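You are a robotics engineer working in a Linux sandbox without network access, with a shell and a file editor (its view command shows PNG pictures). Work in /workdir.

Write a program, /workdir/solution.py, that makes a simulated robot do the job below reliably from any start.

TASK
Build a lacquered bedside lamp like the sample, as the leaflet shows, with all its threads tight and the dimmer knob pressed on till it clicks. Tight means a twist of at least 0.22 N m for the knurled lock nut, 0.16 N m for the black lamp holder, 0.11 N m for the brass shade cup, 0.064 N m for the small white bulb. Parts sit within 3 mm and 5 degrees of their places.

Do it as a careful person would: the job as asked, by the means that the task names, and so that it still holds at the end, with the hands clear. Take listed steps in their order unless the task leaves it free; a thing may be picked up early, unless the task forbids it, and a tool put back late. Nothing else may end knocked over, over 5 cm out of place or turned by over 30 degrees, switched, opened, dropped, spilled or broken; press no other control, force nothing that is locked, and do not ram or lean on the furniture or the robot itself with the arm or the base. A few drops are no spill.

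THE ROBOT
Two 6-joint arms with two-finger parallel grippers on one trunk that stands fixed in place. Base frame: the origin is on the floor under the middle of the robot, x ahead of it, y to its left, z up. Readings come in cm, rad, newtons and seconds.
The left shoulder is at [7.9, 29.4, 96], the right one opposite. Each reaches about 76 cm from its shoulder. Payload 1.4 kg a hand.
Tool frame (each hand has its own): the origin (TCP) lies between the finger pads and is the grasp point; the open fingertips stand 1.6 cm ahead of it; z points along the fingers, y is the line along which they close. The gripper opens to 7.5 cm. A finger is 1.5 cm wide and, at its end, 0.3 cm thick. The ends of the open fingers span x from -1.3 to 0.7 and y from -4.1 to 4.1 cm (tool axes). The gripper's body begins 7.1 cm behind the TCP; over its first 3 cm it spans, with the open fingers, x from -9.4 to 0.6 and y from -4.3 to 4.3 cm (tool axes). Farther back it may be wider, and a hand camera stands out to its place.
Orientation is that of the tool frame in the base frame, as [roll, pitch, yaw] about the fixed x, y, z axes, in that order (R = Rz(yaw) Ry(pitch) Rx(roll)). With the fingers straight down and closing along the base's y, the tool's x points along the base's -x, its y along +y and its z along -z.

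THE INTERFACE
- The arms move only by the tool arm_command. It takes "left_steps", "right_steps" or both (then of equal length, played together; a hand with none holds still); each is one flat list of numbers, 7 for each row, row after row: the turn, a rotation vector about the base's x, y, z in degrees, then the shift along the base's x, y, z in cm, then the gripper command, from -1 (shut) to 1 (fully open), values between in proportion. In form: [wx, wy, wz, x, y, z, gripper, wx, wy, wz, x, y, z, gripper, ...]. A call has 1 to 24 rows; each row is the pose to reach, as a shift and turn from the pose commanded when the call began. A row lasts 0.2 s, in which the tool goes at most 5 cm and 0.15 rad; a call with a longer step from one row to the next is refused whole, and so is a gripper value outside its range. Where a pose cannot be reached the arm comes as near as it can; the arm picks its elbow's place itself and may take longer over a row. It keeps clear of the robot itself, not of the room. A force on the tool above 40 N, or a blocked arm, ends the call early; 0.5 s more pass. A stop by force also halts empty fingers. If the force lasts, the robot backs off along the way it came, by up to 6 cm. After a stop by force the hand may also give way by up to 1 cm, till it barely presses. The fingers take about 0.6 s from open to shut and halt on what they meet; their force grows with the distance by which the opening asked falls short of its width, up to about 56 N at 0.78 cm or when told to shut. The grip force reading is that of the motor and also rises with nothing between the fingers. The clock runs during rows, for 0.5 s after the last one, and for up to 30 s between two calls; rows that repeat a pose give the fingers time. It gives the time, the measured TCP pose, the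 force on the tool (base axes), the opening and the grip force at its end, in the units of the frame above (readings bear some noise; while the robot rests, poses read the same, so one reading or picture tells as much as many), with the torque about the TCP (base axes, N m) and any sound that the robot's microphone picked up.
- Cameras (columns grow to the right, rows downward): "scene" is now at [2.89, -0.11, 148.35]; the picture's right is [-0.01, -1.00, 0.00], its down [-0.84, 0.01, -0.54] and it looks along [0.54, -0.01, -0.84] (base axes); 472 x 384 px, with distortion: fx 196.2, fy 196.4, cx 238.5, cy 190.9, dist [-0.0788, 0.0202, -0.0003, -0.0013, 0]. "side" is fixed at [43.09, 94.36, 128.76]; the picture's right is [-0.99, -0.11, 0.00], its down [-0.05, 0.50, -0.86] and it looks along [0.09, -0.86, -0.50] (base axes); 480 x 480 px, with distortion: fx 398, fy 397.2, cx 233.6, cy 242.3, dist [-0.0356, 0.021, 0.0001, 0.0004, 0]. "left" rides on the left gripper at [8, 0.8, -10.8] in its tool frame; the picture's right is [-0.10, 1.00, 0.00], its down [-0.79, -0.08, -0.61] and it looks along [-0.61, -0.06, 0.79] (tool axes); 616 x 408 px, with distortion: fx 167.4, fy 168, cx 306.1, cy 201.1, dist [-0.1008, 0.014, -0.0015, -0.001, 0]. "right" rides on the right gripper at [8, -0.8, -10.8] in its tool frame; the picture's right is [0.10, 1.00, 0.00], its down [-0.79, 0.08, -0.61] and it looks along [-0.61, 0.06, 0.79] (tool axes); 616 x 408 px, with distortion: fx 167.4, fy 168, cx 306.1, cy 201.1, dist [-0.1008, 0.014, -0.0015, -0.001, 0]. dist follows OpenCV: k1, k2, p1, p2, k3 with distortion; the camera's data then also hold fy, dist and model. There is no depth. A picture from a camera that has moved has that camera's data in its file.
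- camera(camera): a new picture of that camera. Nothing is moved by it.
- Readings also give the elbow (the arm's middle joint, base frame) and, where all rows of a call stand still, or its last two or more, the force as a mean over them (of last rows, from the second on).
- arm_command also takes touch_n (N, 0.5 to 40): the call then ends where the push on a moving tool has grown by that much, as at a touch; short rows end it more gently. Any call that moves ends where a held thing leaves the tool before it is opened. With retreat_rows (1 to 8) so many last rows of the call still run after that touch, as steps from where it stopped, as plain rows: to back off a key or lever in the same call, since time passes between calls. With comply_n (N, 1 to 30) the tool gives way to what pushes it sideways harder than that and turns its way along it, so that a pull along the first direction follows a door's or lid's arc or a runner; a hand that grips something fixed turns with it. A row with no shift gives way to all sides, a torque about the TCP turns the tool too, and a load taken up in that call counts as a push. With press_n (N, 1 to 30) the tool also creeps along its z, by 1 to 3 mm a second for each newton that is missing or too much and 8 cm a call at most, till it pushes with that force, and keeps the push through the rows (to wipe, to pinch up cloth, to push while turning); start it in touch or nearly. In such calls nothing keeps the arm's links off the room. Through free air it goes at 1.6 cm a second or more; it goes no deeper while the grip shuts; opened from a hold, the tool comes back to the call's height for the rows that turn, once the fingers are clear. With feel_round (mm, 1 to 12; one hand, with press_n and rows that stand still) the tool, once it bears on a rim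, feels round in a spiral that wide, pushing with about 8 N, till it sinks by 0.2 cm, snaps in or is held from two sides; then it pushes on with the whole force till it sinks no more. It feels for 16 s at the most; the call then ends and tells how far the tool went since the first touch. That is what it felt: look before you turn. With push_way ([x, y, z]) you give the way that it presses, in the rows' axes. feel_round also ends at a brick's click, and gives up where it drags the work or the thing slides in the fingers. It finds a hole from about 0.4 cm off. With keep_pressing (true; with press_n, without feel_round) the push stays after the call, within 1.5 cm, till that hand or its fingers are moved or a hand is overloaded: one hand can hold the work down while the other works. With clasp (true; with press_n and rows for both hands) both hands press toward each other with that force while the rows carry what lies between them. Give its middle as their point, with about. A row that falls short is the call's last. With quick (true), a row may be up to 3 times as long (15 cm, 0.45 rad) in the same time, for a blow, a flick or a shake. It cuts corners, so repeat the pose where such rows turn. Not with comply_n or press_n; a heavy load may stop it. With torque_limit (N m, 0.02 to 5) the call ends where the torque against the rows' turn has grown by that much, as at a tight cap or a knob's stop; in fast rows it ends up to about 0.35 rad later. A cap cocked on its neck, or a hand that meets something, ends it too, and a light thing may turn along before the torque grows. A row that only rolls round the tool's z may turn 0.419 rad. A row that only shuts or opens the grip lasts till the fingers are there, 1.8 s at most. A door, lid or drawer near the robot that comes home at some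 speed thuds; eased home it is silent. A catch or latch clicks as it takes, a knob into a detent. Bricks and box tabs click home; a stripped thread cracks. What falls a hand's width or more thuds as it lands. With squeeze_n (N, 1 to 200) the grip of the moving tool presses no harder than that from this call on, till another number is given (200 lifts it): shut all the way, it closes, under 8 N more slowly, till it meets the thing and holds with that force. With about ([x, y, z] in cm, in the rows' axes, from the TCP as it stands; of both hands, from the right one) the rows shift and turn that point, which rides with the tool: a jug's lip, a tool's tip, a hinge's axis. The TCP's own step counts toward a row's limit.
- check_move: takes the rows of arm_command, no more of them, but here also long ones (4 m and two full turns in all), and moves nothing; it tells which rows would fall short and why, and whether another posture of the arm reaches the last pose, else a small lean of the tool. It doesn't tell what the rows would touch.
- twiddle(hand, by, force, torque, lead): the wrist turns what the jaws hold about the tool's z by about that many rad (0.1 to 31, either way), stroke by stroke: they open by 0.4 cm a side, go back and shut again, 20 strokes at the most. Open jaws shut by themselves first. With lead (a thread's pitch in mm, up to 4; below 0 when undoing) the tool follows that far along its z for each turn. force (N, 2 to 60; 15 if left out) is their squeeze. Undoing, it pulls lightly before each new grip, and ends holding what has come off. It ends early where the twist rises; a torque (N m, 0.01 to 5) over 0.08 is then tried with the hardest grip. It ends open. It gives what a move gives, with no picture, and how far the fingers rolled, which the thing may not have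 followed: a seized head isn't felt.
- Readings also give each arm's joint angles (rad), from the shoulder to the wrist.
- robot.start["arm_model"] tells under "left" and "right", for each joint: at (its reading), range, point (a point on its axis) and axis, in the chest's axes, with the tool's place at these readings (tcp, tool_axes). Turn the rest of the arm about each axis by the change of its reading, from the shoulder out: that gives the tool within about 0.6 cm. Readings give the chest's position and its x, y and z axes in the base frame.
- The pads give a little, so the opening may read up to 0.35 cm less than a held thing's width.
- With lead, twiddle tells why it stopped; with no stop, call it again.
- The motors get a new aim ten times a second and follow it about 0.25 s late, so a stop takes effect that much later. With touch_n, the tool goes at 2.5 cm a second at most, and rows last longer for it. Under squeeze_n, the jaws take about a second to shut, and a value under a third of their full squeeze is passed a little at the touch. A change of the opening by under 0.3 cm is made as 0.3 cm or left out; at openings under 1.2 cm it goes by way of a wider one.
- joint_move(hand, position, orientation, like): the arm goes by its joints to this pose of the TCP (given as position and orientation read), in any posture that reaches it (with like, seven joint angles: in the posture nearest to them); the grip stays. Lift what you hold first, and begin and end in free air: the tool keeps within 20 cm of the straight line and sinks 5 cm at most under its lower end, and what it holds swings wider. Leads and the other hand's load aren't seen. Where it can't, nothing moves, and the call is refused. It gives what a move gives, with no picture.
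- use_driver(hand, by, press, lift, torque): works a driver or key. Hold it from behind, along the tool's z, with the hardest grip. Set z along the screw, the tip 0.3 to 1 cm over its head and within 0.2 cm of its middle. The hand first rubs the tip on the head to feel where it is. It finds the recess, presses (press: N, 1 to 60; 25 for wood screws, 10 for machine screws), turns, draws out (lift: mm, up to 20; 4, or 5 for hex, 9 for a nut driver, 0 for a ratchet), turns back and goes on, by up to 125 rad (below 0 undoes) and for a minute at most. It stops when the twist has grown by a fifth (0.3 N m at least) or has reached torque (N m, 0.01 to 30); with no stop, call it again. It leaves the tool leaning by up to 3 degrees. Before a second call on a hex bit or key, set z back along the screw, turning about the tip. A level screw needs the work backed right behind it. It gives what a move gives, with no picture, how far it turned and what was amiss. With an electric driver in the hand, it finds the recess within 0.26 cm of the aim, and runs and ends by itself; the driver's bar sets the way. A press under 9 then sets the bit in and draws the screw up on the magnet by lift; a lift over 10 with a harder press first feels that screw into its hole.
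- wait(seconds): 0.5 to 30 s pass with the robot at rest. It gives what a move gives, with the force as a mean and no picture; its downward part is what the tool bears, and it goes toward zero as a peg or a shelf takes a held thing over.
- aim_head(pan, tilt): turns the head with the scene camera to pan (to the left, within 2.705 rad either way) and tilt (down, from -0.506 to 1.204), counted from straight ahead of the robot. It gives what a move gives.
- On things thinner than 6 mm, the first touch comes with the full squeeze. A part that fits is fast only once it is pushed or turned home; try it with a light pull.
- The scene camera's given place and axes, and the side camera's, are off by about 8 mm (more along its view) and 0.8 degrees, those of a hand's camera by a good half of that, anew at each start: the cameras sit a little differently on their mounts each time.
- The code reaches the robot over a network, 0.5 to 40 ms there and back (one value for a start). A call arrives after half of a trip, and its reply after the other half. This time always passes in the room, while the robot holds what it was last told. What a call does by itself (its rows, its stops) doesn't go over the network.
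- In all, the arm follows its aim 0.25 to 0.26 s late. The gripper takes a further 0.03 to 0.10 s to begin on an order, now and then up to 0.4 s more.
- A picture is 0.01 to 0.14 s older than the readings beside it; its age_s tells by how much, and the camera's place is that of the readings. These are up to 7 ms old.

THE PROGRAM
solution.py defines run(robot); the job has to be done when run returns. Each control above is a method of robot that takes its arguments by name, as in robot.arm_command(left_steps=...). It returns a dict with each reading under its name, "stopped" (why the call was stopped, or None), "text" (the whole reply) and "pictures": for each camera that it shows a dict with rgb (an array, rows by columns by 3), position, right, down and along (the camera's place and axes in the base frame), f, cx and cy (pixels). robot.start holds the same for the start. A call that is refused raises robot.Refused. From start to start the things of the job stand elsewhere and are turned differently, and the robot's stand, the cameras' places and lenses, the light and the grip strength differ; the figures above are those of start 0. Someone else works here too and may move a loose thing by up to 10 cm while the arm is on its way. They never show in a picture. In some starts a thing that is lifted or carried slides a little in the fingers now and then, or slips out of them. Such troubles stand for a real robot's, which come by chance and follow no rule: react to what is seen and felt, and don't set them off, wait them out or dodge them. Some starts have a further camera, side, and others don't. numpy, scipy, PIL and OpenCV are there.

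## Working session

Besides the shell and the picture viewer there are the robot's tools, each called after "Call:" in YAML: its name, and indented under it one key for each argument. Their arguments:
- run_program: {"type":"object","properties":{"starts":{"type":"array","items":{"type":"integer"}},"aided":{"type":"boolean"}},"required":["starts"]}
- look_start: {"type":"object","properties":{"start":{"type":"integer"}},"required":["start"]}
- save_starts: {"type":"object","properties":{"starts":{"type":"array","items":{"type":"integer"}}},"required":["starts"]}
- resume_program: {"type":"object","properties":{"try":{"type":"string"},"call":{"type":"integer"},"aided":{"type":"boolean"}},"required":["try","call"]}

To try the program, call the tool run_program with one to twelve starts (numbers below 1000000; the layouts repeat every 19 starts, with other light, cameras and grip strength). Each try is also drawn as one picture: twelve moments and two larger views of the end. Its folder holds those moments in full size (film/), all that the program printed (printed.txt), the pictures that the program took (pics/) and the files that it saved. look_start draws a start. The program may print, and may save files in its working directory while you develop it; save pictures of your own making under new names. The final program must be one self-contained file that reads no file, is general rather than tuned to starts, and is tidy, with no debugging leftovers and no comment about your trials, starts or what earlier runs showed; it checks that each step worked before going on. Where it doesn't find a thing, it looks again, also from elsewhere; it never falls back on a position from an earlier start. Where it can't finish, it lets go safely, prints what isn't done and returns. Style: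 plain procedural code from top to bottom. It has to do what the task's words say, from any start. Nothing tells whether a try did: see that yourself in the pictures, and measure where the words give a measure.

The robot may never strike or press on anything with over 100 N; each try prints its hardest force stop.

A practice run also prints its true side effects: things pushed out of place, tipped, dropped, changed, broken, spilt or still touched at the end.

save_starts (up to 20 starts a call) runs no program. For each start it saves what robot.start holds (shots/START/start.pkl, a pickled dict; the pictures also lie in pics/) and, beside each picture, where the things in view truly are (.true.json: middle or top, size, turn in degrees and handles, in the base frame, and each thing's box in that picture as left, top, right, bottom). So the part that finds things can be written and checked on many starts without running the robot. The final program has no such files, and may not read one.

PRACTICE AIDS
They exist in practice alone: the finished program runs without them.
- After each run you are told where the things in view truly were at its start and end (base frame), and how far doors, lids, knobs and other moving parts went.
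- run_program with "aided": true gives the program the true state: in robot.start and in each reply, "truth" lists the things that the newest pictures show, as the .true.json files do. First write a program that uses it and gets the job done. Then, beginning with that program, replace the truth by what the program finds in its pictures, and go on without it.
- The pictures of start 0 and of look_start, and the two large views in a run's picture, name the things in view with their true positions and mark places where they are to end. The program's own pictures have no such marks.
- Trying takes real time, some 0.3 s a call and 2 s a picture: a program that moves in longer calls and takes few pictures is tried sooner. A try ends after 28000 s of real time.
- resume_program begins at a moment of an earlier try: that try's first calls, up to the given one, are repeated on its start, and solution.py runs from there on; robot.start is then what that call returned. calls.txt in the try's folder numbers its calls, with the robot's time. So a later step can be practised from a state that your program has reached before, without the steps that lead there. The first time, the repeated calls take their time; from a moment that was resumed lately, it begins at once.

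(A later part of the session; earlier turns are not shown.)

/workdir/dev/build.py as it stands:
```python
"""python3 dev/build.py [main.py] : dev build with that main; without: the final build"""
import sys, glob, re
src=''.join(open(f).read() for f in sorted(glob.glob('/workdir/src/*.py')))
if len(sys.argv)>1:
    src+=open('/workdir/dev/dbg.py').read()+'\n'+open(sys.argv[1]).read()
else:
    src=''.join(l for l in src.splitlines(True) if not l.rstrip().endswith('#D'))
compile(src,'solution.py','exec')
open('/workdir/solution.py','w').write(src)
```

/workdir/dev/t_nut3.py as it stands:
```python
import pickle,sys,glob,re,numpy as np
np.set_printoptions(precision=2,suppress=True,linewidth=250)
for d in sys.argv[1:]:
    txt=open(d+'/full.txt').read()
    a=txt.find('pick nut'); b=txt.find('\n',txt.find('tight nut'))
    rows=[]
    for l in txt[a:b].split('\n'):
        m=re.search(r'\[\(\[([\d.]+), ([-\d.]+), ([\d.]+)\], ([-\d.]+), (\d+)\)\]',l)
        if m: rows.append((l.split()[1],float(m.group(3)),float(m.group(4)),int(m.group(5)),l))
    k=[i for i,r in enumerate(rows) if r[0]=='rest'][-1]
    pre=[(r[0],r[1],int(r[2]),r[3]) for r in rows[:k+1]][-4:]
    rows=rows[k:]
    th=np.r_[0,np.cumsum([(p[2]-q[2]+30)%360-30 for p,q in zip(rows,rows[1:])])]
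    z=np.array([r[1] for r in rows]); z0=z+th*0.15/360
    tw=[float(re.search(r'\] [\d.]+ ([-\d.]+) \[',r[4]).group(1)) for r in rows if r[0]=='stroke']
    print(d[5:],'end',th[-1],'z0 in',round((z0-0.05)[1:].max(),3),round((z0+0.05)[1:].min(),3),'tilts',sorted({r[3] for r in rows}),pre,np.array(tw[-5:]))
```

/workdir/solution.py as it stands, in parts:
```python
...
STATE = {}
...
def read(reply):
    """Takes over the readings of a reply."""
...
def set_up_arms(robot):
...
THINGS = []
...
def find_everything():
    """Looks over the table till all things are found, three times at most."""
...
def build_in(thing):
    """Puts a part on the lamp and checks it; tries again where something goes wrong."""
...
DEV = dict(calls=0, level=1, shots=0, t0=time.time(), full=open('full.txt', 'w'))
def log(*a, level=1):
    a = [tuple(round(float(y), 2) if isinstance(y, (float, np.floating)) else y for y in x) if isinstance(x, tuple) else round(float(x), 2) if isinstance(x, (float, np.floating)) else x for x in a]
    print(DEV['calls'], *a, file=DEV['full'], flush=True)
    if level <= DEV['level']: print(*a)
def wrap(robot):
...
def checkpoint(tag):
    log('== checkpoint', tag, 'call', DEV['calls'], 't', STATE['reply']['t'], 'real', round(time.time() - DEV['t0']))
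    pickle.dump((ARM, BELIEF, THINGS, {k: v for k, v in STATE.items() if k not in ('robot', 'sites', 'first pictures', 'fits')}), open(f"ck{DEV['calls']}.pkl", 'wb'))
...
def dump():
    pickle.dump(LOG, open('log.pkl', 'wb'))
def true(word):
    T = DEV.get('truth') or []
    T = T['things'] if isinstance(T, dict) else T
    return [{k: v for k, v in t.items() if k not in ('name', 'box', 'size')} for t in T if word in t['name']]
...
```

```bash
cd /workdir; cat src/30_vision.py | tail -n +331
```

```text
def try_kind(pictures, kind, point):
    """Fits an upright thing on the table near a point. The sample differs from the bare base by its shade."""
    score, pose = fit_outline(pictures, kind, frame([*point[:2], TABLE]), np.diag([1.0, 1, 0, 0, 0, 0]))
    if kind in ("base", "sample") and score > 0 and not STATE["calibrated"]:
        shaded = colour_share(pictures, "yellow", apply(pose, np.linspace(21 * UP, 27 * UP, 10))) > 0.35
        score *= shaded == (kind == "sample")
    return score, pose


def follow_up(pictures, thing, sigma):
    """Looks round about a thing's believed place, in case it has moved by about sigma. Gives its new frame, or None."""
    kind, carrier, pose = thing["kind"], carrier_of(thing)[0], room_pose(thing)[0]
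    freedom = np.kron(np.eye(2), carrier[:3, :3]) * sigma
    for picture in pictures:
        picture["known"] = known_outlines(picture, thing)
    doubtful = thing.get("fallen") and thing["on"] in HANDS and len(pictures) > 1 and kind not in EITHER_WAY_UP
    near = fit_outline(pictures, kind, pose, 0.2 * freedom, (3, 2, 1.5))
    far = best_of(fit_outline(pictures, kind, start, freedom, (span, span, 5, 3, 2, 1.5))
                  for start in [pose] + [upside_down(kind, pose)] * bool(doubtful) for span in (6, 12))
    log("    follow", thing["name"], near[0], far[0], (np.linalg.inv(pose) @ far[1])[:3, 2:].T.ravel(), level=2)  #D
    if far[0] > max(near[0] + (0.16 if thing["on"] == "base" else 0.08), 0.25):
        log("  MOVED", thing["name"], near[0], far[0], far[1][:3, 3] - pose[:3, 3], far[1][:3, 2], level=0)  #D
        return np.linalg.inv(carrier) @ far[1]
    return None


def colour_votes(pictures, colour, layer):
    """For each point of a level layer, the share of the pictures that show a colour there which no known thing accounts for."""
    votes, count = np.zeros(layer.shape[:2], np.float32), 0.7
    for picture in pictures:
        pixels, valid = seen_from_above(picture, layer, [
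            line for own_colour, line in picture["known"] if own_colour == colour or line[0][:, 2].max() > layer[0, 0, 2]])
        masks = colour_masks(sample(picture["colours"], pixels))
        glossy_black = ~np.any([masks[name] for name in ("table", *HUES)], axis=0)
        votes += valid & (glossy_black if colour == "black" else masks[colour])
        count = count + valid
    return votes / count


def coloured_places(pictures, kind):
    """The points over the table, the likeliest first, round which a kind's colour shows that was not there at first."""
    grid, size, scores = GRID[::2, ::2] + np.array([0.6, 1.5, 3.0, 4.0])[:, None, None, None] * UP, radius_of(kind), []
    for layer in grid:
        now, before = (colour_votes(each, KINDS[kind][0], layer) for each in (pictures, STATE["first pictures"]))
        new = np.maximum(now - cv2.dilate(before, np.ones((3, 3))), 0) ** 2
        scores.append(cv2.GaussianBlur(new, (0, 0), size) - 0.6 * cv2.GaussianBlur(new, (0, 0), 4 * size))
    scores, places = np.array(scores), []
    while scores.max() > 0.04 and len(places) < 4:
        places.append(grid[np.unravel_index(scores.argmax(), scores.shape)])
        scores[np.linalg.norm((grid - places[-1])[..., :2], axis=-1) < 1.5 * size + 1] = 0
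    return places


def resting_pose(kind, point, tilt, heading, floor=TABLE):
    """The frame of a thing that lies on a floor with its middle over a point and its axis tilted toward a heading."""
    pose = frame(rotation=Rotation.from_euler("ZY", [heading, tilt], degrees=True).as_matrix())
    points = apply(pose, np.vstack(clouds(kind)))
    pose[:3, 3] = np.r_[point[:2] - 0.5 * height_of(kind) * pose[:2, 2], floor - points[:, 2].min()]
    return pose


def find_fallen(pictures, thing):
    """Looks for a thing in any way that it may have come to rest: upright, upside down, on its side, or on or against another."""
    kind, fits = thing["kind"], []
    for picture in pictures:
        picture["known"] = known_outlines(picture)
    flat, free = np.array([1, 1, 0, 0, 0, 0]), np.array([1, 1, 0.5, 0.15, 0.15, 0.15])
    for point in coloured_places(pictures, kind):
        views = [picture for picture in pictures if sample(picture["free"], project(picture, point + CIRCLE[::8])).all()]
        views = sorted(views, key=lambda picture: np.linalg.norm(picture["pose"][:3, 3] - point))[:8]
        floor = max(TABLE, point[2] - height_of(kind) / 2)
        starts = [(resting_pose(kind, point, tilt, 0), flat, 0.03 * (tilt > 0)) for tilt in (0, 180)]
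        starts += [(resting_pose(kind, point, tilt, 0, floor), free, 0.08 + 0.03 * (tilt > 0)) for tilt in (0, 180)]
        starts += [(resting_pose(kind, point, tilt, heading), free, 0.1) for tilt in (35, 90, 140) for heading in range(0, 360, 45)]
        for pose, freedom, doubt in starts:
            score, pose = fit_outline(views, kind, pose, np.diag(freedom), (7, 5, 4, 3, 2, 1.5))
            if points_of(thing, pose)[:, 2].min() > TABLE - 0.35:
                fits.append((score - doubt, pose, 0.3 * freedom))
    STATE["fits"] = fits  #D
    score, *found = best_of(fits)
    log("  fallen", thing["name"], score, found[0] is not None and (found[0][:3, 3], found[0][:3, 2]), level=0)  #D
    if score > 0.3:
        put(thing, *found)
        thing["fallen"] = True


def table_top(pictures):
    """Mask of the table in a view from above. It begins at the first row that is nearly all bare; the floor may be as grey."""
    colours, valid = top_view(pictures, 0)
    bare = colour_masks(colours)["table"] & valid
    bare[:np.argmax(bare[:, 100:400].mean(1) > 0.8)] = False
    bare = cv2.erode(bare.astype(np.uint8), np.ones((11, 11)))
    largest = max(cv2.findContours(bare, cv2.RETR_EXTERNAL, cv2.CHAIN_APPROX_SIMPLE)[0], key=cv2.contourArea)
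    return cv2.fillConvexPoly(np.zeros_like(bare), cv2.convexHull(largest), 1) > 0


def find_bulb(pictures, near=None):
    """The frame of the lying bulb, or None. It is bluer than the table and its shadow, and its cap is darker than its glass."""
    colours, valid = top_view(pictures, 1.3)
    colours[~STATE["table top"]] = 1
    light = colours.mean(2).clip(0.5, 1.3)
    blue = ((colours[..., 2] - colours[..., :2].mean(2)) / light).clip(-0.02, 0.07)
    odd = (np.ptp(colours, axis=2) > 0.2).astype(np.float32) + 0.3 * ~valid
    region = STATE["table top"] & (near is None or np.linalg.norm(GRID[..., :2] - near[:2], axis=2) < 5.5)
    offsets, best = np.moveaxis(np.mgrid[-20:21, -20:21] * 0.25, 0, -1), (0.0, None)
    for heading in np.radians(np.arange(0, 360, 4)):
        along, across = offsets @ [np.cos(heading), np.sin(heading)], offsets @ [-np.sin(heading), np.cos(heading)]
        size = np.hypot(along / 2.0, across / 1.25)
        glass, cap = np.clip(5 - 5 * size, 0, 1), np.clip(2.8 - 4 * np.maximum(abs(along - 2.85), abs(across)), 0, 1)
        ring = ((size > 1.15) & (size < 1.9) | (np.hypot(along - 2.85, across) < 1.8)) & (np.hypot(along - 2.7, across) > 1.1) & (size > 1.15)
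        glass, cap, ring = (part / part.sum() for part in (glass, cap, ring))
        score = sum(np.tanh(cv2.filter2D(image, -1, kernel) / scale) for image, kernel, scale in (
            (blue, glass - ring, 0.06), (blue, cap - ring, 0.08), (light, glass - ring, 0.4), (light, glass - cap, 0.5)))
        score = region * (score - 2 * cv2.filter2D(odd, -1, glass + ring))
        cell = np.unravel_index(score.argmax(), score.shape)
        if score[cell] > best[0]:
            weights = np.exp(30 * (score - score[cell]))
            best = score[cell], lying_bulb((GRID * weights[..., None]).sum((0, 1)) / weights.sum(), heading)
    STATE["bulb score"] = best[0]  #D
    return best[1] if best[0] > 0.9 else None


def find_pin(pictures):
    """The frame of the knob's pin on the lamp's base, or None. It is less red than the base beside it, and not as bright as glare."""
    headings = np.arange(80, 280, 0.5)
    points = np.array([[on_lamp(height, 4.7 * level_way(heading)) for heading in headings] for height in (2.7, 2.85, 3.0)])
    scores = np.zeros(len(headings) - 40)
    for picture in pictures:
        pixels = project(picture, points)
        colours, free = sample(picture["colours"], pixels).mean(0), sample(picture["free"], pixels).all(0)
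        red, green, _ = ((colours[:-40] + colours[40:]) / 2 - colours[20:-20]).T
        scores += np.clip(np.minimum(red - green, red + 0.1), -0.03, 0.15) * (free[:-40] & free[40:])
    weights = np.maximum(scores - 0.7 * scores.max(), 0) * (np.abs(np.arange(len(scores)) - scores.argmax()) < 16)
    STATE["pin scores"] = scores  #D
    log("  pin", scores.max(), len(pictures), headings[20:-20] @ weights / (weights.sum() + 1e-9))  #D
    return frame(4.7 * level_way(headings[20:-20] @ weights / weights.sum()) + 2.5 * UP) if scores.max() > 0.17 else None


def search(pictures, wanted):
    """Looks in the pictures for the wanted upright things, and places those that it finds."""
    kinds, fits, sites = sorted({thing["kind"] for thing in wanted}), [], []
    spots = [spot for spot in find_spots(pictures)
             if all(np.linalg.norm(spot["point"][:2] - each[:2]) > 1 for each in STATE["clutter"])]
    for picture in pictures:
        picture["known"] = known_outlines(picture)
    for kind in kinds:
        for spot in spots + (find_spots(pictures, 3.9) + find_spots(pictures, 7) if kind == "shade" else []):
            views = [p for p in pictures if p["pose"][2, 3] - TABLE > 0.35 * np.linalg.norm(p["pose"][:3, 3] - spot["point"])]
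            glaring = spot["colour"] == "white" and kind in ("disc", "spacer", "nut", "cup")
            if (spot["colour"] in (KINDS[kind][0], "any") or glaring) and 0.5 < spot["radius"] / radius_of(kind) < 2:
                fits.append((*try_kind(views, kind, spot["point"]), kind))
    for score, pose, kind in sorted(fits, key=lambda fit: -fit[0]):
        gaps = [np.linalg.norm(site["place"] - pose[:3, 3]) for site in sites]
        near = [(gap, site) for gap, site in zip(gaps, sites) if gap < site["radius"] + 0.7 * radius_of(kind)]
        if not near:
            sites.append({"place": pose[:3, 3], "radius": radius_of(kind), kind: (score, pose)})
        elif near[0][0] < 1.5:
            near[0][1].setdefault(kind, (score, pose))
    STATE["sites"] = sites if len(wanted) > 10 else STATE.get("sites")  #D
    scores = np.array([[site.get(thing["kind"], [0])[0] for site in sites] for thing in wanted]).reshape(len(wanted), -1)
    for row, column in zip(*linear_sum_assignment(scores, maximize=True)):
        if scores[row, column] > 0.25:
            put(wanted[row], sites[column][wanted[row]["kind"]][1], [0.5, 0.5, 0, 0, 0, 0])


def missing_things():
    return [thing for thing in THINGS if thing["anchor"] is None and thing["kind"] != "bulb"]


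def fit_of(pictures, thing):
    """How well a thing's outline fitted the pictures when the belief was last adjusted to them."""
    matches = np.array([picture["match"].get(thing["name"], (0, 0)) for picture in pictures])
    return matches[:, 0] @ matches[:, 1] / (matches[:, 1].sum() + 5)


def first_sight(pictures):
    """Finds all things, and with them the errors of the arms and cameras."""
    THINGS[:] = [dict(name=f"{kind} {k}", kind=kind, level=level, anchor=None, on="table", tried=[])
                 for k, (kind, level) in enumerate(PARTS + [("base", 0), ("sample", 0)])]
    start = dict(BELIEF)
    align(pictures)
    for _ in range(2):
        for thing in THINGS:
            lose(thing)
        for _ in range(2):
            if missing_things():
                search(pictures, missing_things())
        size = len(start["mean"])
        mean, cov = BELIEF["mean"].copy(), BELIEF["cov"].copy()
        mean[:size], cov[:size, :size] = start["mean"], start["cov"]
        adjust(pictures, (4, 3, 2, 1.5), (mean, np.linalg.inv(cov)))
    STATE["table top"] = table_top(pictures)
    place_bulb(pictures)
    known = obstacles()
    STATE["clutter"] = [[*spot["point"][:2], spot["radius"], TABLE + 2.3, TABLE] for spot in find_spots(pictures)
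                        if spot["colour"] != "white" and room_around(spot["point"], known) > 1.5]
    for picture in pictures:
        picture["known"] = known_outlines(picture)
    STATE.update({"calibrated": True, "first pictures": pictures})


def place_bulb(pictures):
    bulb = first("bulb")
    if bulb["on"] == "table":
        lose(bulb)
        pose = find_bulb(pictures)
        if pose is not None:
            put(bulb, pose, [0] * 6)


def second_sight(pictures):
    """Finds out which things on the table are no longer where they were, and where they are now."""
    before = [(thing, pose_of(thing)) for thing in placed_things() if thing["on"] == "table" and thing["kind"] != "bulb"]
    for thing, _ in before:
        loosen(thing["name"], [0.1, 0.1, 0, 0, 0, 0])
    adjust(pictures)
    for thing, _ in before:
        if fit_of(pictures, thing) < 0.3:
            log("  gone", thing["name"], fit_of(pictures, thing), level=0)  #D
            lose(thing)
    for thing in missing_things()[::-1]:
        if thing["level"]:
            find_fallen(pictures, thing)
        if thing["anchor"] is None:
            search(pictures, [thing])
    for thing, pose in before:
        if thing["anchor"] is None:
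            put(thing, pose, [0.3, 0.3, 0, 0, 0, 0])
    adjust(pictures)
    place_bulb(pictures)
```

```bash
cd /workdir; cat > dev/m10.py <<'EOF'
def nutstate():
    STATE['robot'].camera(camera='scene')
    g=lambda w:[(t['centre'],t['yaw']) for t in true(w)]
    return dict(nut=g('nut'),neck=g('neck'),cone=g('cone'),heard=STATE['heard'][-60:])
def run(robot):
    robot = wrap(robot); DEV['save'] = False; DEV['level'] = 0; DEV['probe'] = True
    set_up_arms(robot)
    try:
        find_everything()
        for thing in THINGS[:11]:
            if thing['kind'] == 'nut': log('BEFORE', nutstate(), level=0)
            build_in(thing); checkpoint(thing['name'])
        log('AFTER', nutstate(), level=0)
    except Trouble as t: print(t)
    finally:
        log('end', STATE['reply']['t'], 'real', round(time.time() - DEV['t0']), level=0); dump()
EOF
python3 dev/build.py dev/m10.py; python3 -m pyflakes solution.py 2>/dev/null | head
python3 - <<'EOF'
import re
s=open('/workdir/solution.py').read()
for m in re.finditer(r'(follow|trace)\(hand,.*',s): print(m.group(0)[:150])
EOF
```

```text
follow(hand, path, weight=0):
trace(hand, poses, weight=0):
follow(hand, path[1:], weight)
trace(hand, [frame(start[:3, 3] + share * shift, turn(share * twist) @ start[:3, :3])
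follow(hand, [q for a, b in zip(way, way[1:]) for q in sweep(hand, a, b)])
trace(hand, [frame(STATE["miss"]) @ turning_pose(hand, thing, angle) for angle in angles])
trace(hand, [turn_about(axis, -np.radians(angle) * UP) @ start for angle in angles], weight)
```

Call:
run_program:
  starts: [2,3,8,12,13,0,6,7]
  aided: true

```text
start 2: the program ran to its end; ended at 960 s after 585 calls; force stops 0; side effects: none; picture: runs/034_start2/film.png
truly, at the start (base frame, cm): red cone middle [34.8, 1.8, 74.9], turned 88.0 degrees; yellow disc middle [34.5, 37.1, 74.4], turned 24.0 degrees; green bead middle [35.6, 17.1, 74.9], turned 88.0 degrees; brass spacer middle [41.8, 34.4, 74.4], turned -40.0 degrees; black vase middle [45.2, 26.0, 75.6], turned 72.0 degrees; brass spacer middle [61.7, 15.9, 74.4], turned -135.0 degrees; red bead middle [61.1, 9.6, 74.9], turned 167.0 degrees; yellow disc middle [41.7, 45.7, 74.4], turned -113.0 degrees; blue bead middle [53.1, 24.0, 74.9], turned 150.0 degrees; green neck middle [45.0, -45.2, 74.7], turned -171.0 degrees; amber lamp shade middle [53.7, -29.9, 77.9], turned -12.0 degrees; black shade crown middle [35.7, -15.4, 75.0], turned 176.0 degrees; knurled lock nut middle [37.8, -5.1, 74.4], turned -130.0 degrees; black lamp holder middle [48.6, 14.0, 75.7], turned 2.0 degrees; brass shade cup middle [51.1, -17.4, 74.7], turned 172.0 degrees; small white bulb middle [35.9, -24.9, 75.3], turned 99.0 degrees
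truly, at the end (base frame, cm): red cone middle [50.0, -0.1, 77.4], turned 93.0 degrees; yellow disc middle [50.0, 0.0, 78.7], turned -15.0 degrees; green bead middle [50.0, 0.0, 80.1], turned 54.0 degrees; brass spacer middle [50.1, -0.1, 81.4], turned -104.0 degrees; black vase middle [50.1, -0.1, 83.3], turned -8.0 degrees; brass spacer middle [50.1, -0.1, 85.3], turned 147.0 degrees; red bead middle [50.1, 0.0, 86.6], turned 84.0 degrees; yellow disc middle [50.1, -0.1, 88.0], turned 109.0 degrees; blue bead middle [50.0, 0.0, 89.3], turned 64.0 degrees; green neck middle [50.0, -0.1, 90.9], turned -72.0 degrees; amber lamp shade middle [53.7, -29.9, 77.9], turned -12.0 degrees; black shade crown middle [35.7, -15.4, 75.0], turned 176.0 degrees; knurled lock nut middle [50.0, 0.0, 92.1], turned 125.0 degrees; black lamp holder middle [48.6, 14.0, 75.7], turned 2.0 degrees; brass shade cup middle [51.1, -17.4, 74.7], turned 172.0 degrees; small white bulb middle [35.9, -24.9, 75.3], turned 99.0 degrees
missing []
BEFORE {'nut': [([37.8, -5.1, 74.4], -130.0)], 'neck': [([50.0, 0.1, 91.0], -110.0)], 'cone': [([50.0, 0.0, 77.4], 99.0)], 'heard': ''}
   tight nut 10 2289 21 69 [0.39 0.44 0.37 0.42 0.43 0.46 0.53] [([50.0, 0.0, 92.1], 125.0, 0)] [93.0]
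AFTER {'nut': [([50.0, 0.0, 92.1], 125.0)], 'neck': [([50.0, -0.1, 90.9], -72.0)], 'cone': [([50.0, -0.1, 77.4], 93.0)], 'heard': ''}
end 959.8 real 2283

start 3: the program ran to its end; ended at 997 s after 591 calls; force stops 0; side effects: none; picture: runs/034_start3/film.png
truly, at the start (base frame, cm): red cone middle [35.3, -9.8, 74.9], turned 69.0 degrees; yellow disc middle [50.2, 38.7, 74.4], turned 113.0 degrees; green bead middle [43.0, 30.1, 74.9], turned 33.0 degrees; brass spacer middle [39.1, 15.6, 74.4], turned 180.0 degrees; black vase middle [34.4, 3.5, 75.6], turned -111.0 degrees; brass spacer middle [37.4, 10.9, 74.4], turned 76.0 degrees; red bead middle [61.1, 47.6, 74.9], turned 88.0 degrees; yellow disc middle [51.6, 22.3, 74.4], turned -150.0 degrees; blue bead middle [34.7, 39.0, 74.9], turned -107.0 degrees; green neck middle [62.9, -31.3, 74.7], turned 114.0 degrees; amber lamp shade middle [54.8, -29.4, 77.9], turned -79.0 degrees; black shade crown middle [49.3, 12.4, 75.0], turned -82.0 degrees; knurled lock nut middle [29.2, -20.7, 74.4], turned -18.0 degrees; black lamp holder middle [46.3, -33.6, 75.7], turned 156.0 degrees; brass shade cup middle [36.5, -18.5, 74.7], turned 92.0 degrees; small white bulb middle [48.8, -11.7, 75.3], turned -31.0 degrees
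truly, at the end (base frame, cm): red cone middle [50.0, 0.0, 77.4], turned 52.0 degrees; yellow disc middle [50.0, 0.0, 78.7], turned 59.0 degrees; green bead middle [50.0, 0.0, 80.1], turned -12.0 degrees; brass spacer middle [50.0, 0.0, 85.3], turned 127.0 degrees; black vase middle [50.0, -0.1, 83.3], turned -143.0 degrees; brass spacer middle [50.0, 0.0, 81.4], turned 81.0 degrees; red bead middle [50.0, 0.1, 86.6], turned -13.0 degrees; yellow disc middle [50.0, 0.0, 88.0], turned 132.0 degrees; blue bead middle [50.0, 0.1, 89.3], turned 103.0 degrees; green neck middle [50.0, 0.0, 90.9], turned -47.0 degrees; amber lamp shade middle [54.8, -29.4, 77.9], turned -79.0 degrees; black shade crown middle [49.3, 12.4, 75.0], turned -82.0 degrees; knurled lock nut middle [50.0, 0.0, 92.1], turned -150.0 degrees; black lamp holder middle [46.3, -33.6, 75.7], turned 156.0 degrees; brass shade cup middle [36.5, -18.5, 74.7], turned 92.0 degrees; small white bulb middle [48.8, -11.7, 75.3], turned -31.0 degrees
missing []
  MOVED spacer 3 0.41 0.5 [ 0.03 -0.02 -0.04] [-0.06  0.05  1.  ]
Trouble with the disc: the disc is not where it was
  fallen disc 7 0.65 (array([56.83, 14.99, 74.  ]), array([0., 0., 1.]))
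BEFORE {'nut': [([29.2, -20.7, 74.4], -18.0)], 'neck': [([50.0, -0.1, 91.0], 146.0)], 'cone': [([50.0, 0.0, 77.4], 57.0)], 'heard': ''}
   tight nut 10 2241 45 33 [0.28 0.28 0.34 0.33 0.37 0.4  0.39 0.42 0.47 0.45 0.44 0.47 0.52 0.51] [([50.0, 0.0, 92.1], -150.0, 0)] [52.0]
AFTER {'nut': [([50.0, 0.0, 92.1], -150.0)], 'neck': [([50.0, 0.0, 90.9], -47.0)], 'cone': [([50.0, 0.0, 77.4], 52.0)], 'heard': ''}
end 996.6 real 2224

start 8: the program ran to its end; ended at 997 s after 576 calls; force stops 0; side effects: none; picture: runs/034_start8/film.png
truly, at the start (base frame, cm): red cone middle [56.8, 44.1, 74.9], turned 167.0 degrees; yellow disc middle [33.2, 11.8, 74.4], turned -131.0 degrees; green bead middle [47.7, -9.1, 74.9], turned -179.0 degrees; brass spacer middle [33.0, 33.0, 74.4], turned 149.0 degrees; black vase middle [40.5, 30.8, 75.6], turned 148.0 degrees; brass spacer middle [36.1, 42.0, 74.4], turned 100.0 degrees; red bead middle [59.4, 29.5, 74.9], turned 71.0 degrees; yellow disc middle [41.9, 20.6, 74.4], turned -123.0 degrees; blue bead middle [45.9, 49.5, 74.9], turned 102.0 degrees; green neck middle [31.7, -3.7, 74.7], turned -60.0 degrees; amber lamp shade middle [54.7, -27.7, 77.9], turned -143.0 degrees; black shade crown middle [58.4, 13.3, 75.0], turned 10.0 degrees; knurled lock nut middle [36.4, -39.9, 74.4], turned -102.0 degrees; black lamp holder middle [43.2, -29.6, 75.7], turned -109.0 degrees; brass shade cup middle [31.0, -11.8, 74.7], turned -84.0 degrees; small white bulb middle [29.7, -21.1, 75.3], turned -83.0 degrees
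truly, at the end (base frame, cm): red cone middle [45.0, 5.0, 77.4], turned 117.0 degrees; yellow disc middle [45.0, 5.1, 88.0], turned -115.0 degrees; green bead middle [45.0, 5.0, 80.1], turned -167.0 degrees; brass spacer middle [45.0, 5.1, 81.4], turned 61.0 degrees; black vase middle [45.0, 5.0, 83.4], turned 113.0 degrees; brass spacer middle [45.1, 5.1, 85.4], turned 71.0 degrees; red bead middle [45.0, 5.1, 86.7], turned 32.0 degrees; yellow disc middle [45.1, 5.1, 78.7], turned -118.0 degrees; blue bead middle [45.0, 5.0, 89.4], turned 30.0 degrees; green neck middle [45.0, 4.9, 91.0], turned 153.0 degrees; amber lamp shade middle [54.7, -27.7, 77.9], turned -143.0 degrees; black shade crown middle [58.4, 13.3, 75.0], turned 10.0 degrees; knurled lock nut middle [45.0, 5.0, 92.1], turned -66.0 degrees; black lamp holder middle [43.2, -29.6, 75.7], turned -109.0 degrees; brass shade cup middle [31.0, -11.8, 74.7], turned -84.0 degrees; small white bulb middle [29.7, -21.1, 75.3], turned -83.0 degrees
missing []
Trouble with the disc: the disc is not where it was
  fallen disc 1 0.73 (array([46.19, 17.8 , 74.8 ]), array([ 0.,  0., -1.]))
BEFORE {'nut': [([36.4, -39.9, 74.4], -102.0)], 'neck': [([44.9, 5.0, 91.0], -38.0)], 'cone': [([45.0, 5.0, 77.4], 117.0)], 'heard': ''}
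   tight nut 10 2163 39 12 [0.09 0.15 0.19 0.17 0.21 0.28 0.27 0.36 0.36 0.45 0.6  0.55] [([45.0, 5.0, 92.1], -66.0, 0)] [117.0]
AFTER {'nut': [([45.0, 5.0, 92.1], -66.0)], 'neck': [([45.0, 4.9, 91.0], 153.0)], 'cone': [([45.0, 5.0, 77.4], 117.0)], 'heard': ''}
end 996.4 real 2010

start 12: the program ran to its end; ended at 893 s after 535 calls; force stops 0; side effects: none; picture: runs/034_start12/film.png
truly, at the start (base frame, cm): red cone middle [50.6, 35.2, 74.9], turned 171.0 degrees; yellow disc middle [43.1, 16.0, 74.4], turned -82.0 degrees; green bead middle [29.9, 40.7, 74.9], turned -47.0 degrees; brass spacer middle [44.1, 39.5, 74.4], turned 152.0 degrees; black vase middle [38.4, 30.0, 75.6], turned -60.0 degrees; brass spacer middle [63.5, 0.9, 74.4], turned 146.0 degrees; red bead middle [55.8, 22.2, 74.9], turned -21.0 degrees; yellow disc middle [35.9, 7.7, 74.4], turned -156.0 degrees; blue bead middle [30.3, 17.3, 74.9], turned 50.0 degrees; green neck middle [63.3, -29.7, 74.7], turned -30.0 degrees; amber lamp shade middle [54.5, -33.3, 77.9], turned -19.0 degrees; black shade crown middle [62.2, -7.6, 75.0], turned -96.0 degrees; knurled lock nut middle [44.3, -45.1, 74.4], turned 8.0 degrees; black lamp holder middle [53.9, 12.6, 75.7], turned -69.0 degrees; brass shade cup middle [28.6, -27.1, 74.7], turned -57.0 degrees; small white bulb middle [50.1, -16.3, 75.3], turned -24.0 degrees
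truly, at the end (base frame, cm): red cone middle [49.9, 0.0, 77.4], turned 143.0 degrees; yellow disc middle [50.0, 0.0, 88.0], turned -103.0 degrees; green bead middle [50.0, 0.0, 80.1], turned -154.0 degrees; brass spacer middle [49.9, 0.0, 85.4], turned 107.0 degrees; black vase middle [49.9, 0.0, 83.4], turned -73.0 degrees; brass spacer middle [49.9, 0.0, 81.4], turned 145.0 degrees; red bead middle [49.9, 0.0, 86.7], turned -48.0 degrees; yellow disc middle [50.0, -0.1, 78.7], turned -154.0 degrees; blue bead middle [49.9, 0.0, 89.4], turned 85.0 degrees; green neck middle [50.0, -0.1, 91.0], turned -111.0 degrees; amber lamp shade middle [54.5, -33.3, 77.9], turned -19.0 degrees; black shade crown middle [62.2, -7.6, 75.0], turned -96.0 degrees; knurled lock nut middle [50.0, 0.0, 92.1], turned 79.0 degrees; black lamp holder middle [53.9, 12.6, 75.7], turned -69.0 degrees; brass shade cup middle [28.6, -27.1, 74.7], turned -57.0 degrees; small white bulb middle [50.1, -16.3, 75.3], turned -24.0 degrees
missing []
BEFORE {'nut': [([44.3, -45.1, 74.4], 8.0)], 'neck': [([49.9, 0.0, 91.0], 1.0)], 'cone': [([49.9, 0.0, 77.4], 143.0)], 'heard': ''}
   tight nut 10 2154 30 9 [0.09 0.12 0.18 0.16 0.2  0.32 0.34 0.47 0.61] [([50.0, 0.0, 92.1], 79.0, 0)] [143.0]
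AFTER {'nut': [([50.0, 0.0, 92.1], 79.0)], 'neck': [([50.0, -0.1, 91.0], -111.0)], 'cone': [([49.9, 0.0, 77.4], 143.0)], 'heard': ''}
end 892.4 real 1892

start 13: the program ran to its end; ended at 1237 s after 732 calls; force stops 0; side effects: none; picture: runs/034_start13/film.png
truly, at the start (base frame, cm): red cone middle [58.0, 29.4, 74.9], turned 53.0 degrees; yellow disc middle [49.3, 41.5, 74.4], turned 121.0 degrees; green bead middle [60.8, 13.6, 74.9], turned 50.0 degrees; brass spacer middle [45.4, 28.7, 74.4], turned 113.0 degrees; black vase middle [43.5, 7.6, 75.6], turned 83.0 degrees; brass spacer middle [60.7, 21.0, 74.4], turned 109.0 degrees; red bead middle [50.9, 19.8, 74.9], turned -4.0 degrees; yellow disc middle [38.8, 38.9, 74.4], turned 55.0 degrees; blue bead middle [40.8, 19.7, 74.9], turned 19.0 degrees; green neck middle [58.1, -36.0, 74.7], turned -79.0 degrees; amber lamp shade middle [60.9, -13.5, 77.9], turned -129.0 degrees; black shade crown middle [35.8, -10.2, 75.0], turned -132.0 degrees; knurled lock nut middle [44.9, -40.9, 74.4], turned -75.0 degrees; black lamp holder middle [67.1, -22.3, 75.7], turned -78.0 degrees; brass shade cup middle [46.1, -20.6, 74.7], turned 174.0 degrees; small white bulb middle [37.4, -22.6, 75.3], turned -74.0 degrees
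truly, at the end (base frame, cm): red cone middle [55.0, 0.1, 77.4], turned 23.0 degrees; yellow disc middle [55.1, 0.0, 78.7], turned 75.0 degrees; green bead middle [55.0, -0.1, 80.1], turned 37.0 degrees; brass spacer middle [55.0, 0.0, 85.4], turned 82.0 degrees; black vase middle [55.0, 0.0, 83.4], turned 78.0 degrees; brass spacer middle [55.0, -0.1, 81.4], turned 83.0 degrees; red bead middle [55.1, 0.0, 86.7], turned -27.0 degrees; yellow disc middle [55.1, 0.0, 88.0], turned 3.0 degrees; blue bead middle [55.1, 0.1, 89.4], turned 4.0 degrees; green neck middle [55.0, 0.1, 91.0], turned -41.0 degrees; amber lamp shade middle [60.9, -13.5, 77.9], turned -129.0 degrees; black shade crown middle [35.8, -10.2, 75.0], turned -132.0 degrees; knurled lock nut middle [73.0, -38.5, 74.4], turned -18.0 degrees; black lamp holder middle [67.1, -22.3, 75.7], turned -78.0 degrees; brass shade cup middle [46.1, -20.6, 74.7], turned 174.0 degrees; small white bulb middle [37.4, -22.6, 75.3], turned -74.0 degrees
missing []
BEFORE {'nut': [([44.9, -40.9, 74.4], -75.0)], 'neck': [([55.1, 0.0, 91.0], -41.0)], 'cone': [([55.0, 0.0, 77.4], 23.0)], 'heard': ''}
  width 0.0
Trouble with the nut: the fingers did not shut on the nut
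  fallen nut 10 0.56 (array([ 72.08, -36.45,  75.46]), array([ 0.62, -0.79,  0.01]))
Trouble with the nut: no hand can take the nut
Trouble with the nut: no hand can take the nut
Trouble with the nut: no hand can take the nut
  width 0.0
Trouble with the nut: the fingers did not shut on the nut
  fallen nut 10 0.58 (array([ 72.16, -36.49,  75.36]), array([ 0.64, -0.76,  0.11]))
  width 0.0
Trouble with the nut: the fingers did not shut on the nut
  fallen nut 10 0.55 (array([ 73.79, -37.52,  74.  ]), array([0., 0., 1.]))
  MOVED nut 10 0.28 0.37 [-0.56 -0.2   0.  ] [-0. -0.  1.]
  width 0.0
Trouble with the nut: the fingers did not shut on the nut
  fallen nut 10 0.6 (array([ 73.79, -37.5 ,  74.  ]), array([0., 0., 1.]))
  width 0.0
Trouble with the nut: the fingers did not shut on the nut
the nut could not be put on
end 1236.8 real 1418

start 0: the program ran to its end; ended at 965 s after 584 calls; force stops 0; side effects: none; picture: runs/034_start0/film.png
truly, at the start (base frame, cm): red cone middle [37.6, 9.6, 74.9], turned 43.0 degrees; yellow disc middle [44.5, 44.5, 74.4], turned -46.0 degrees; green bead middle [68.5, 36.2, 74.9], turned -47.0 degrees; brass spacer middle [56.9, 34.2, 74.4], turned 66.0 degrees; black vase middle [54.0, 25.7, 75.6], turned -28.0 degrees; brass spacer middle [52.7, 41.0, 74.4], turned 56.0 degrees; red bead middle [44.0, 21.2, 74.9], turned -10.0 degrees; yellow disc middle [40.2, 31.5, 74.4], turned -21.0 degrees; blue bead middle [66.5, 44.6, 74.9], turned -105.0 degrees; green neck middle [68.5, 10.5, 74.7], turned 16.0 degrees; amber lamp shade middle [55.9, -27.6, 77.9], turned -107.0 degrees; black shade crown middle [59.2, -13.8, 75.0], turned 63.0 degrees; knurled lock nut middle [43.4, -3.7, 74.4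], turned 81.0 degrees; black lamp holder middle [52.7, -37.5, 75.7], turned 28.0 degrees; brass shade cup middle [67.4, -3.2, 74.7], turned -7.0 degrees; small white bulb middle [44.3, -37.1, 75.3], turned -118.0 degrees
truly, at the end (base frame, cm): red cone middle [54.8, 5.0, 77.4], turned 24.0 degrees; yellow disc middle [54.9, 4.9, 78.7], turned -111.0 degrees; green bead middle [54.8, 4.9, 80.1], turned -97.0 degrees; brass spacer middle [54.9, 5.0, 85.3], turned -1.0 degrees; black vase middle [54.8, 4.9, 83.3], turned -81.0 degrees; brass spacer middle [54.8, 4.9, 81.4], turned -9.0 degrees; red bead middle [54.9, 4.9, 86.6], turned -73.0 degrees; yellow disc middle [54.9, 4.9, 88.0], turned -110.0 degrees; blue bead middle [54.9, 5.0, 89.3], turned 156.0 degrees; green neck middle [54.8, 5.0, 90.9], turned 116.0 degrees; amber lamp shade middle [55.9, -27.6, 77.9], turned -107.0 degrees; black shade crown middle [59.2, -13.8, 75.0], turned 63.0 degrees; knurled lock nut middle [54.9, 5.0, 92.1], turned -9.0 degrees; black lamp holder middle [52.7, -37.5, 75.7], turned 28.0 degrees; brass shade cup middle [67.4, -3.2, 74.7], turned -7.0 degrees; small white bulb middle [44.3, -37.1, 75.3], turned -118.0 degrees
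missing []
BEFORE {'nut': [([43.4, -3.7, 74.4], 81.0)], 'neck': [([54.9, 5.0, 91.0], 9.0)], 'cone': [([55.0, 5.0, 77.4], 31.0)], 'heard': ''}
   tight nut 10 2289 21 69 [0.38 0.29 0.39 0.38 0.41 0.5  0.6 ] [([54.9, 5.0, 92.1], -9.0, 0)] [24.0]
AFTER {'nut': [([54.9, 5.0, 92.1], -9.0)], 'neck': [([54.8, 5.0, 90.9], 116.0)], 'cone': [([54.8, 5.0, 77.4], 24.0)], 'heard': ''}
end 964.4 real 2249

start 6: the program ran to its end; ended at 931 s after 541 calls; force stops 0; side effects: none; picture: runs/034_start6/film.png
truly, at the start (base frame, cm): red cone middle [29.6, 8.8, 74.9], turned -36.0 degrees; yellow disc middle [28.3, 29.1, 74.4], turned -65.0 degrees; green bead middle [50.2, 17.5, 74.9], turned -133.0 degrees; brass spacer middle [29.8, 49.8, 74.4], turned 106.0 degrees; black vase middle [41.8, 18.0, 75.6], turned 150.0 degrees; brass spacer middle [47.8, 29.9, 74.4], turned 29.0 degrees; red bead middle [38.6, 34.4, 74.9], turned 18.0 degrees; yellow disc middle [32.5, 21.4, 74.4], turned 94.0 degrees; blue bead middle [54.6, 33.9, 74.9], turned -41.0 degrees; green neck middle [41.5, -10.7, 74.7], turned -98.0 degrees; amber lamp shade middle [30.9, -14.1, 77.9], turned 2.0 degrees; black shade crown middle [60.8, 3.6, 75.0], turned -81.0 degrees; knurled lock nut middle [61.4, -21.0, 74.4], turned 103.0 degrees; black lamp holder middle [28.4, -1.4, 75.7], turned -32.0 degrees; brass shade cup middle [50.4, -28.6, 74.7], turned 99.0 degrees; small white bulb middle [55.6, -8.1, 75.3], turned -126.0 degrees
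truly, at the end (base frame, cm): red cone middle [45.0, 5.0, 77.4], turned -65.0 degrees; yellow disc middle [45.0, 5.0, 88.0], turned -102.0 degrees; green bead middle [45.0, 5.0, 80.1], turned -152.0 degrees; brass spacer middle [45.0, 5.0, 81.4], turned 2.0 degrees; black vase middle [45.0, 4.9, 83.4], turned 145.0 degrees; brass spacer middle [45.0, 5.0, 85.4], turned 1.0 degrees; red bead middle [45.0, 5.0, 86.7], turned -30.0 degrees; yellow disc middle [45.1, 5.0, 78.7], turned 73.0 degrees; blue bead middle [44.9, 5.0, 89.4], turned -88.0 degrees; green neck middle [45.0, 5.0, 91.0], turned 146.0 degrees; amber lamp shade middle [30.9, -14.1, 77.9], turned 2.0 degrees; black shade crown middle [60.8, 3.6, 75.0], turned -81.0 degrees; knurled lock nut middle [45.0, 5.0, 92.1], turned 148.0 degrees; black lamp holder middle [28.4, -1.4, 75.7], turned -32.0 degrees; brass shade cup middle [50.4, -28.6, 74.7], turned 99.0 degrees; small white bulb middle [55.6, -8.1, 75.3], turned -126.0 degrees
missing []
BEFORE {'nut': [([61.4, -21.0, 74.4], 103.0)], 'neck': [([45.0, 4.9, 91.0], -71.0)], 'cone': [([45.0, 5.0, 77.4], -65.0)], 'heard': ''}
   tight nut 10 2166 42 12 [0.05 0.1  0.12 0.14 0.15 0.23 0.26 0.29 0.38 0.43 0.48 0.54] [([45.0, 5.0, 92.1], 148.0, 0)] [-65.0]
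AFTER {'nut': [([45.0, 5.0, 92.1], 148.0)], 'neck': [([45.0, 5.0, 91.0], 146.0)], 'cone': [([45.0, 5.0, 77.4], -65.0)], 'heard': ''}
end 931.0 real 2021

start 7: the program ran to its end; ended at 913 s after 560 calls; force stops 0; side effects: none; picture: runs/034_start7/film.png
truly, at the start (base frame, cm): red cone middle [38.2, 4.0, 74.9], turned -169.0 degrees; yellow disc middle [31.7, 27.9, 74.4], turned -86.0 degrees; green bead middle [49.9, 37.4, 74.9], turned -111.0 degrees; brass spacer middle [33.2, 43.6, 74.4], turned -129.0 degrees; black vase middle [42.0, 54.7, 75.6], turned -143.0 degrees; brass spacer middle [65.5, 6.6, 74.4], turned -81.0 degrees; red bead middle [37.5, 14.6, 74.9], turned -144.0 degrees; yellow disc middle [59.9, 19.3, 74.4], turned 12.0 degrees; blue bead middle [58.5, 33.7, 74.9], turned -90.0 degrees; green neck middle [43.8, -8.1, 74.7], turned -2.0 degrees; amber lamp shade middle [35.3, -14.6, 77.9], turned -173.0 degrees; black shade crown middle [43.2, 23.1, 75.0], turned -113.0 degrees; knurled lock nut middle [64.6, -15.6, 74.4], turned 13.0 degrees; black lamp holder middle [61.5, -0.4, 75.7], turned 29.0 degrees; brass shade cup middle [50.8, -16.3, 74.7], turned 155.0 degrees; small white bulb middle [40.1, -20.1, 75.3], turned 80.0 degrees
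truly, at the end (base frame, cm): red cone middle [50.0, 4.9, 77.4], turned -178.0 degrees; yellow disc middle [50.0, 5.1, 88.0], turned -57.0 degrees; green bead middle [50.0, 5.0, 80.1], turned -150.0 degrees; brass spacer middle [50.0, 5.0, 81.4], turned 138.0 degrees; black vase middle [50.0, 5.0, 83.4], turned 150.0 degrees; brass spacer middle [50.0, 5.1, 85.4], turned -69.0 degrees; red bead middle [50.0, 5.0, 86.7], turned -148.0 degrees; yellow disc middle [50.0, 5.0, 78.7], turned -6.0 degrees; blue bead middle [50.0, 4.9, 89.4], turned -124.0 degrees; green neck middle [50.1, 5.0, 91.0], turned -60.0 degrees; amber lamp shade middle [35.3, -14.6, 77.9], turned -173.0 degrees; black shade crown middle [43.2, 23.1, 75.0], turned -113.0 degrees; knurled lock nut middle [50.0, 5.0, 92.1], turned 54.0 degrees; black lamp holder middle [61.5, -0.4, 75.7], turned 29.0 degrees; brass shade cup middle [50.8, -16.3, 74.7], turned 155.0 degrees; small white bulb middle [40.1, -20.1, 75.3], turned 80.0 degrees
missing []
BEFORE {'nut': [([64.6, -15.6, 74.4], 13.0)], 'neck': [([49.9, 5.0, 91.0], 8.0)], 'cone': [([50.0, 4.9, 77.4], -177.0)], 'heard': ''}
   tight nut 10 2148 24 9 [0.19 0.25 0.27 0.31 0.4  0.5  0.54] [([50.0, 5.0, 92.1], 54.0, 0)] [-178.0]
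AFTER {'nut': [([50.0, 5.0, 92.1], 54.0)], 'neck': [([50.1, 5.0, 91.0], -60.0)], 'cone': [([50.0, 4.9, 77.4], -178.0)], 'heard': ''}
end 912.5 real 1998
```

```bash
cd /workdir; python3 dev/t_nut3.py runs/034_start{2,3,0,8,12,6,7} 2>&1 | cut -c1-120; grep -h "bears\|forces\|window nut\|tight nut" runs/034_start{2,3,0,8}/full.txt | cut -c1-260
```

```text
034_start2 end 2261.0 z0 in 93.002 93.007 tilts [0] [('sunk', 93.4, -133, 1), ('rest', 93.0, -134, 0)] [0.2  0.15 0.18 0
034_start3 end 2243.0 z0 in 93.002 93.009 tilts [0] [('sunk', 93.0, -67, 0), ('rest', 93.0, -67, 0)] [0.21 0.19 0.18 0.1
034_start0 end 2264.0 z0 in 93.003 93.008 tilts [0] [('sunk', 93.3, 95, 3), ('rest', 93.0, 95, 0)] [0.18 0.18 0.21 0.18 
034_start8 end 2149.0 z0 in 93.002 93.007 tilts [0] [('sunk', 93.1, -77, 1), ('rest', 93.0, -77, 0)] [0.17 0.15 0.19 0.1
034_start12 end 2147.0 z0 in 93.005 93.01 tilts [0] [('sunk', 93.0, 66, 0), ('rest', 93.0, 66, 0)] [0.16 0.16 0.19 0.16 
034_start6 end 2148.0 z0 in 93.005 93.01 tilts [0] [('sunk', 93.2, 136, 3), ('rest', 93.0, 136, 0)] [0.21 0.2  0.17 0.22
034_start7 end 2145.0 z0 in 93.002 93.007 tilts [0] [('sunk', 93.3, 39, 2), ('rest', 93.0, 39, 0)] [0.19 0.18 0.21 0.2  
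512    bears [-0.03 -0.11 -0.33] [1.2, 1.8, 9.3] 2.77 58.6
534    forces [-0.55 -1.95  9.49] [3.47 2.49 1.37] [-0.64  0.86 -0.43] 2.74
536    window nut 10 2196 72 0 [0.05 0.05 0.07 0.1  0.13 0.12 0.09 0.1  0.13 0.15 0.15 0.18 0.12 0.17 0.13 0.12 0.04 0.19 0.14 0.16 0.16 0.1 ] [([50.0, 0.0, 92.1], -145.0, 0)] [98.0]
541    bears [-0.06 -0.11 -0.34] [0.4, 0.9, 8.1] 2.74 58.9
564    forces [ 0.25 -2.28  9.5 ] [3.46 2.32 1.52] [-0.63  0.85 -0.45] 2.77
566    window nut 10 2268 72 51 [0.25 0.25 0.26 0.3  0.31 0.32 0.28 0.37 0.37 0.34 0.38 0.31 0.37 0.32 0.32 0.43 0.38 0.39 0.39 0.33 0.33 0.22 0.3 ] [([50.0, 0.0, 92.1], 144.0, 0)] [95.0]
571    bears [-0.03 -0.13 -0.32] [0.5, 0.7, 8.7] 2.77 58.9
578    forces [ 4.36 -0.46  8.73] [0.67 0.43 0.61] [-0.44  0.1  -0.44] 2.77
580    tight nut 10 2289 21 69 [0.39 0.44 0.37 0.42 0.43 0.46 0.53] [([50.0, 0.0, 92.1], 125.0, 0)] [93.0]
540    bears [-0.08 -0.11 -0.45] [-0.1, 1.2, 8.9] 2.75 60.1
563    forces [ 0.23 -1.39  9.46] [4.14 3.08 1.66] [-0.8   0.85 -0.67] 2.75
565    window nut 10 2196 72 0 [0.11 0.1  0.14 0.09 0.12 0.18 0.15 0.18 0.19 0.19 0.21 0.23 0.28 0.22 0.27 0.27 0.26 0.25 0.22 0.26 0.24 0.29 0.23] [([50.0, 0.0, 92.1], -107.0, 0)] [54.0]
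570    bears [-0.11 -0.1  -0.38] [-0.2, 1.2, 8.4] 2.78 59.6
584    forces [3.71 0.56 8.28] [3.13 1.97 1.37] [-0.79  0.41 -0.64] 2.78
586    tight nut 10 2241 45 33 [0.28 0.28 0.34 0.33 0.37 0.4  0.39 0.42 0.47 0.45 0.44 0.47 0.52 0.51] [([50.0, 0.0, 92.1], -150.0, 0)] [52.0]
511    bears [-0.04 -0.06 -0.19] [3.3, -2.2, 10.9] 2.75 56.4
533    forces [-0.78 -0.88  8.99] [4.54 1.85 1.78] [ 0.32  0.7  -0.39] 2.75
535    window nut 10 2196 72 0 [-0.01  0.07  0.08  0.06  0.07  0.13  0.13  0.14  0.16  0.14  0.11  0.13  0.19  0.18  0.19  0.18  0.11  0.16  0.07  0.13  0.11  0.13] [([54.9, 5.0, 92.1], 82.0, 0)] [29.0]
540    bears [-0.07 -0.06 -0.19] [3.4, -1.0, 8.8] 2.75 55.6
563    forces [-0.7  -1.84  8.9 ] [4.35 1.94 1.67] [ 0.37  0.78 -0.4 ] 2.75
565    window nut 10 2268 72 51 [0.15 0.15 0.15 0.24 0.23 0.34 0.32 0.33 0.42 0.35 0.35 0.34 0.39 0.31 0.33 0.44 0.33 0.36 0.33 0.31 0.32 0.33 0.32] [([54.9, 5.0, 92.1], 10.0, 0)] [26.0]
570    bears [-0.06 -0.01 -0.19] [3.4, -1.7, 8.1] 2.77 55.6
577    forces [ 4.01 -4.63  7.84] [0.93 0.73 0.42] [-0.12  0.31 -0.37] 2.77
579    tight nut 10 2289 21 69 [0.38 0.29 0.39 0.38 0.41 0.5  0.6 ] [([54.9, 5.0, 92.1], -9.0, 0)] [24.0]
557    bears [-0.11 -0.06 -0.36] [0.9, -0.2, 8.5] 2.75 51.4
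569    forces [3.88 1.17 8.  ] [1.19 1.5  0.81] [-0.77  0.28 -0.58] 2.75
571    tight nut 10 2163 39 12 [0.09 0.15 0.19 0.17 0.21 0.28 0.27 0.36 0.36 0.45 0.6  0.55] [([45.0, 5.0, 92.1], -66.0, 0)] [117.0]
```

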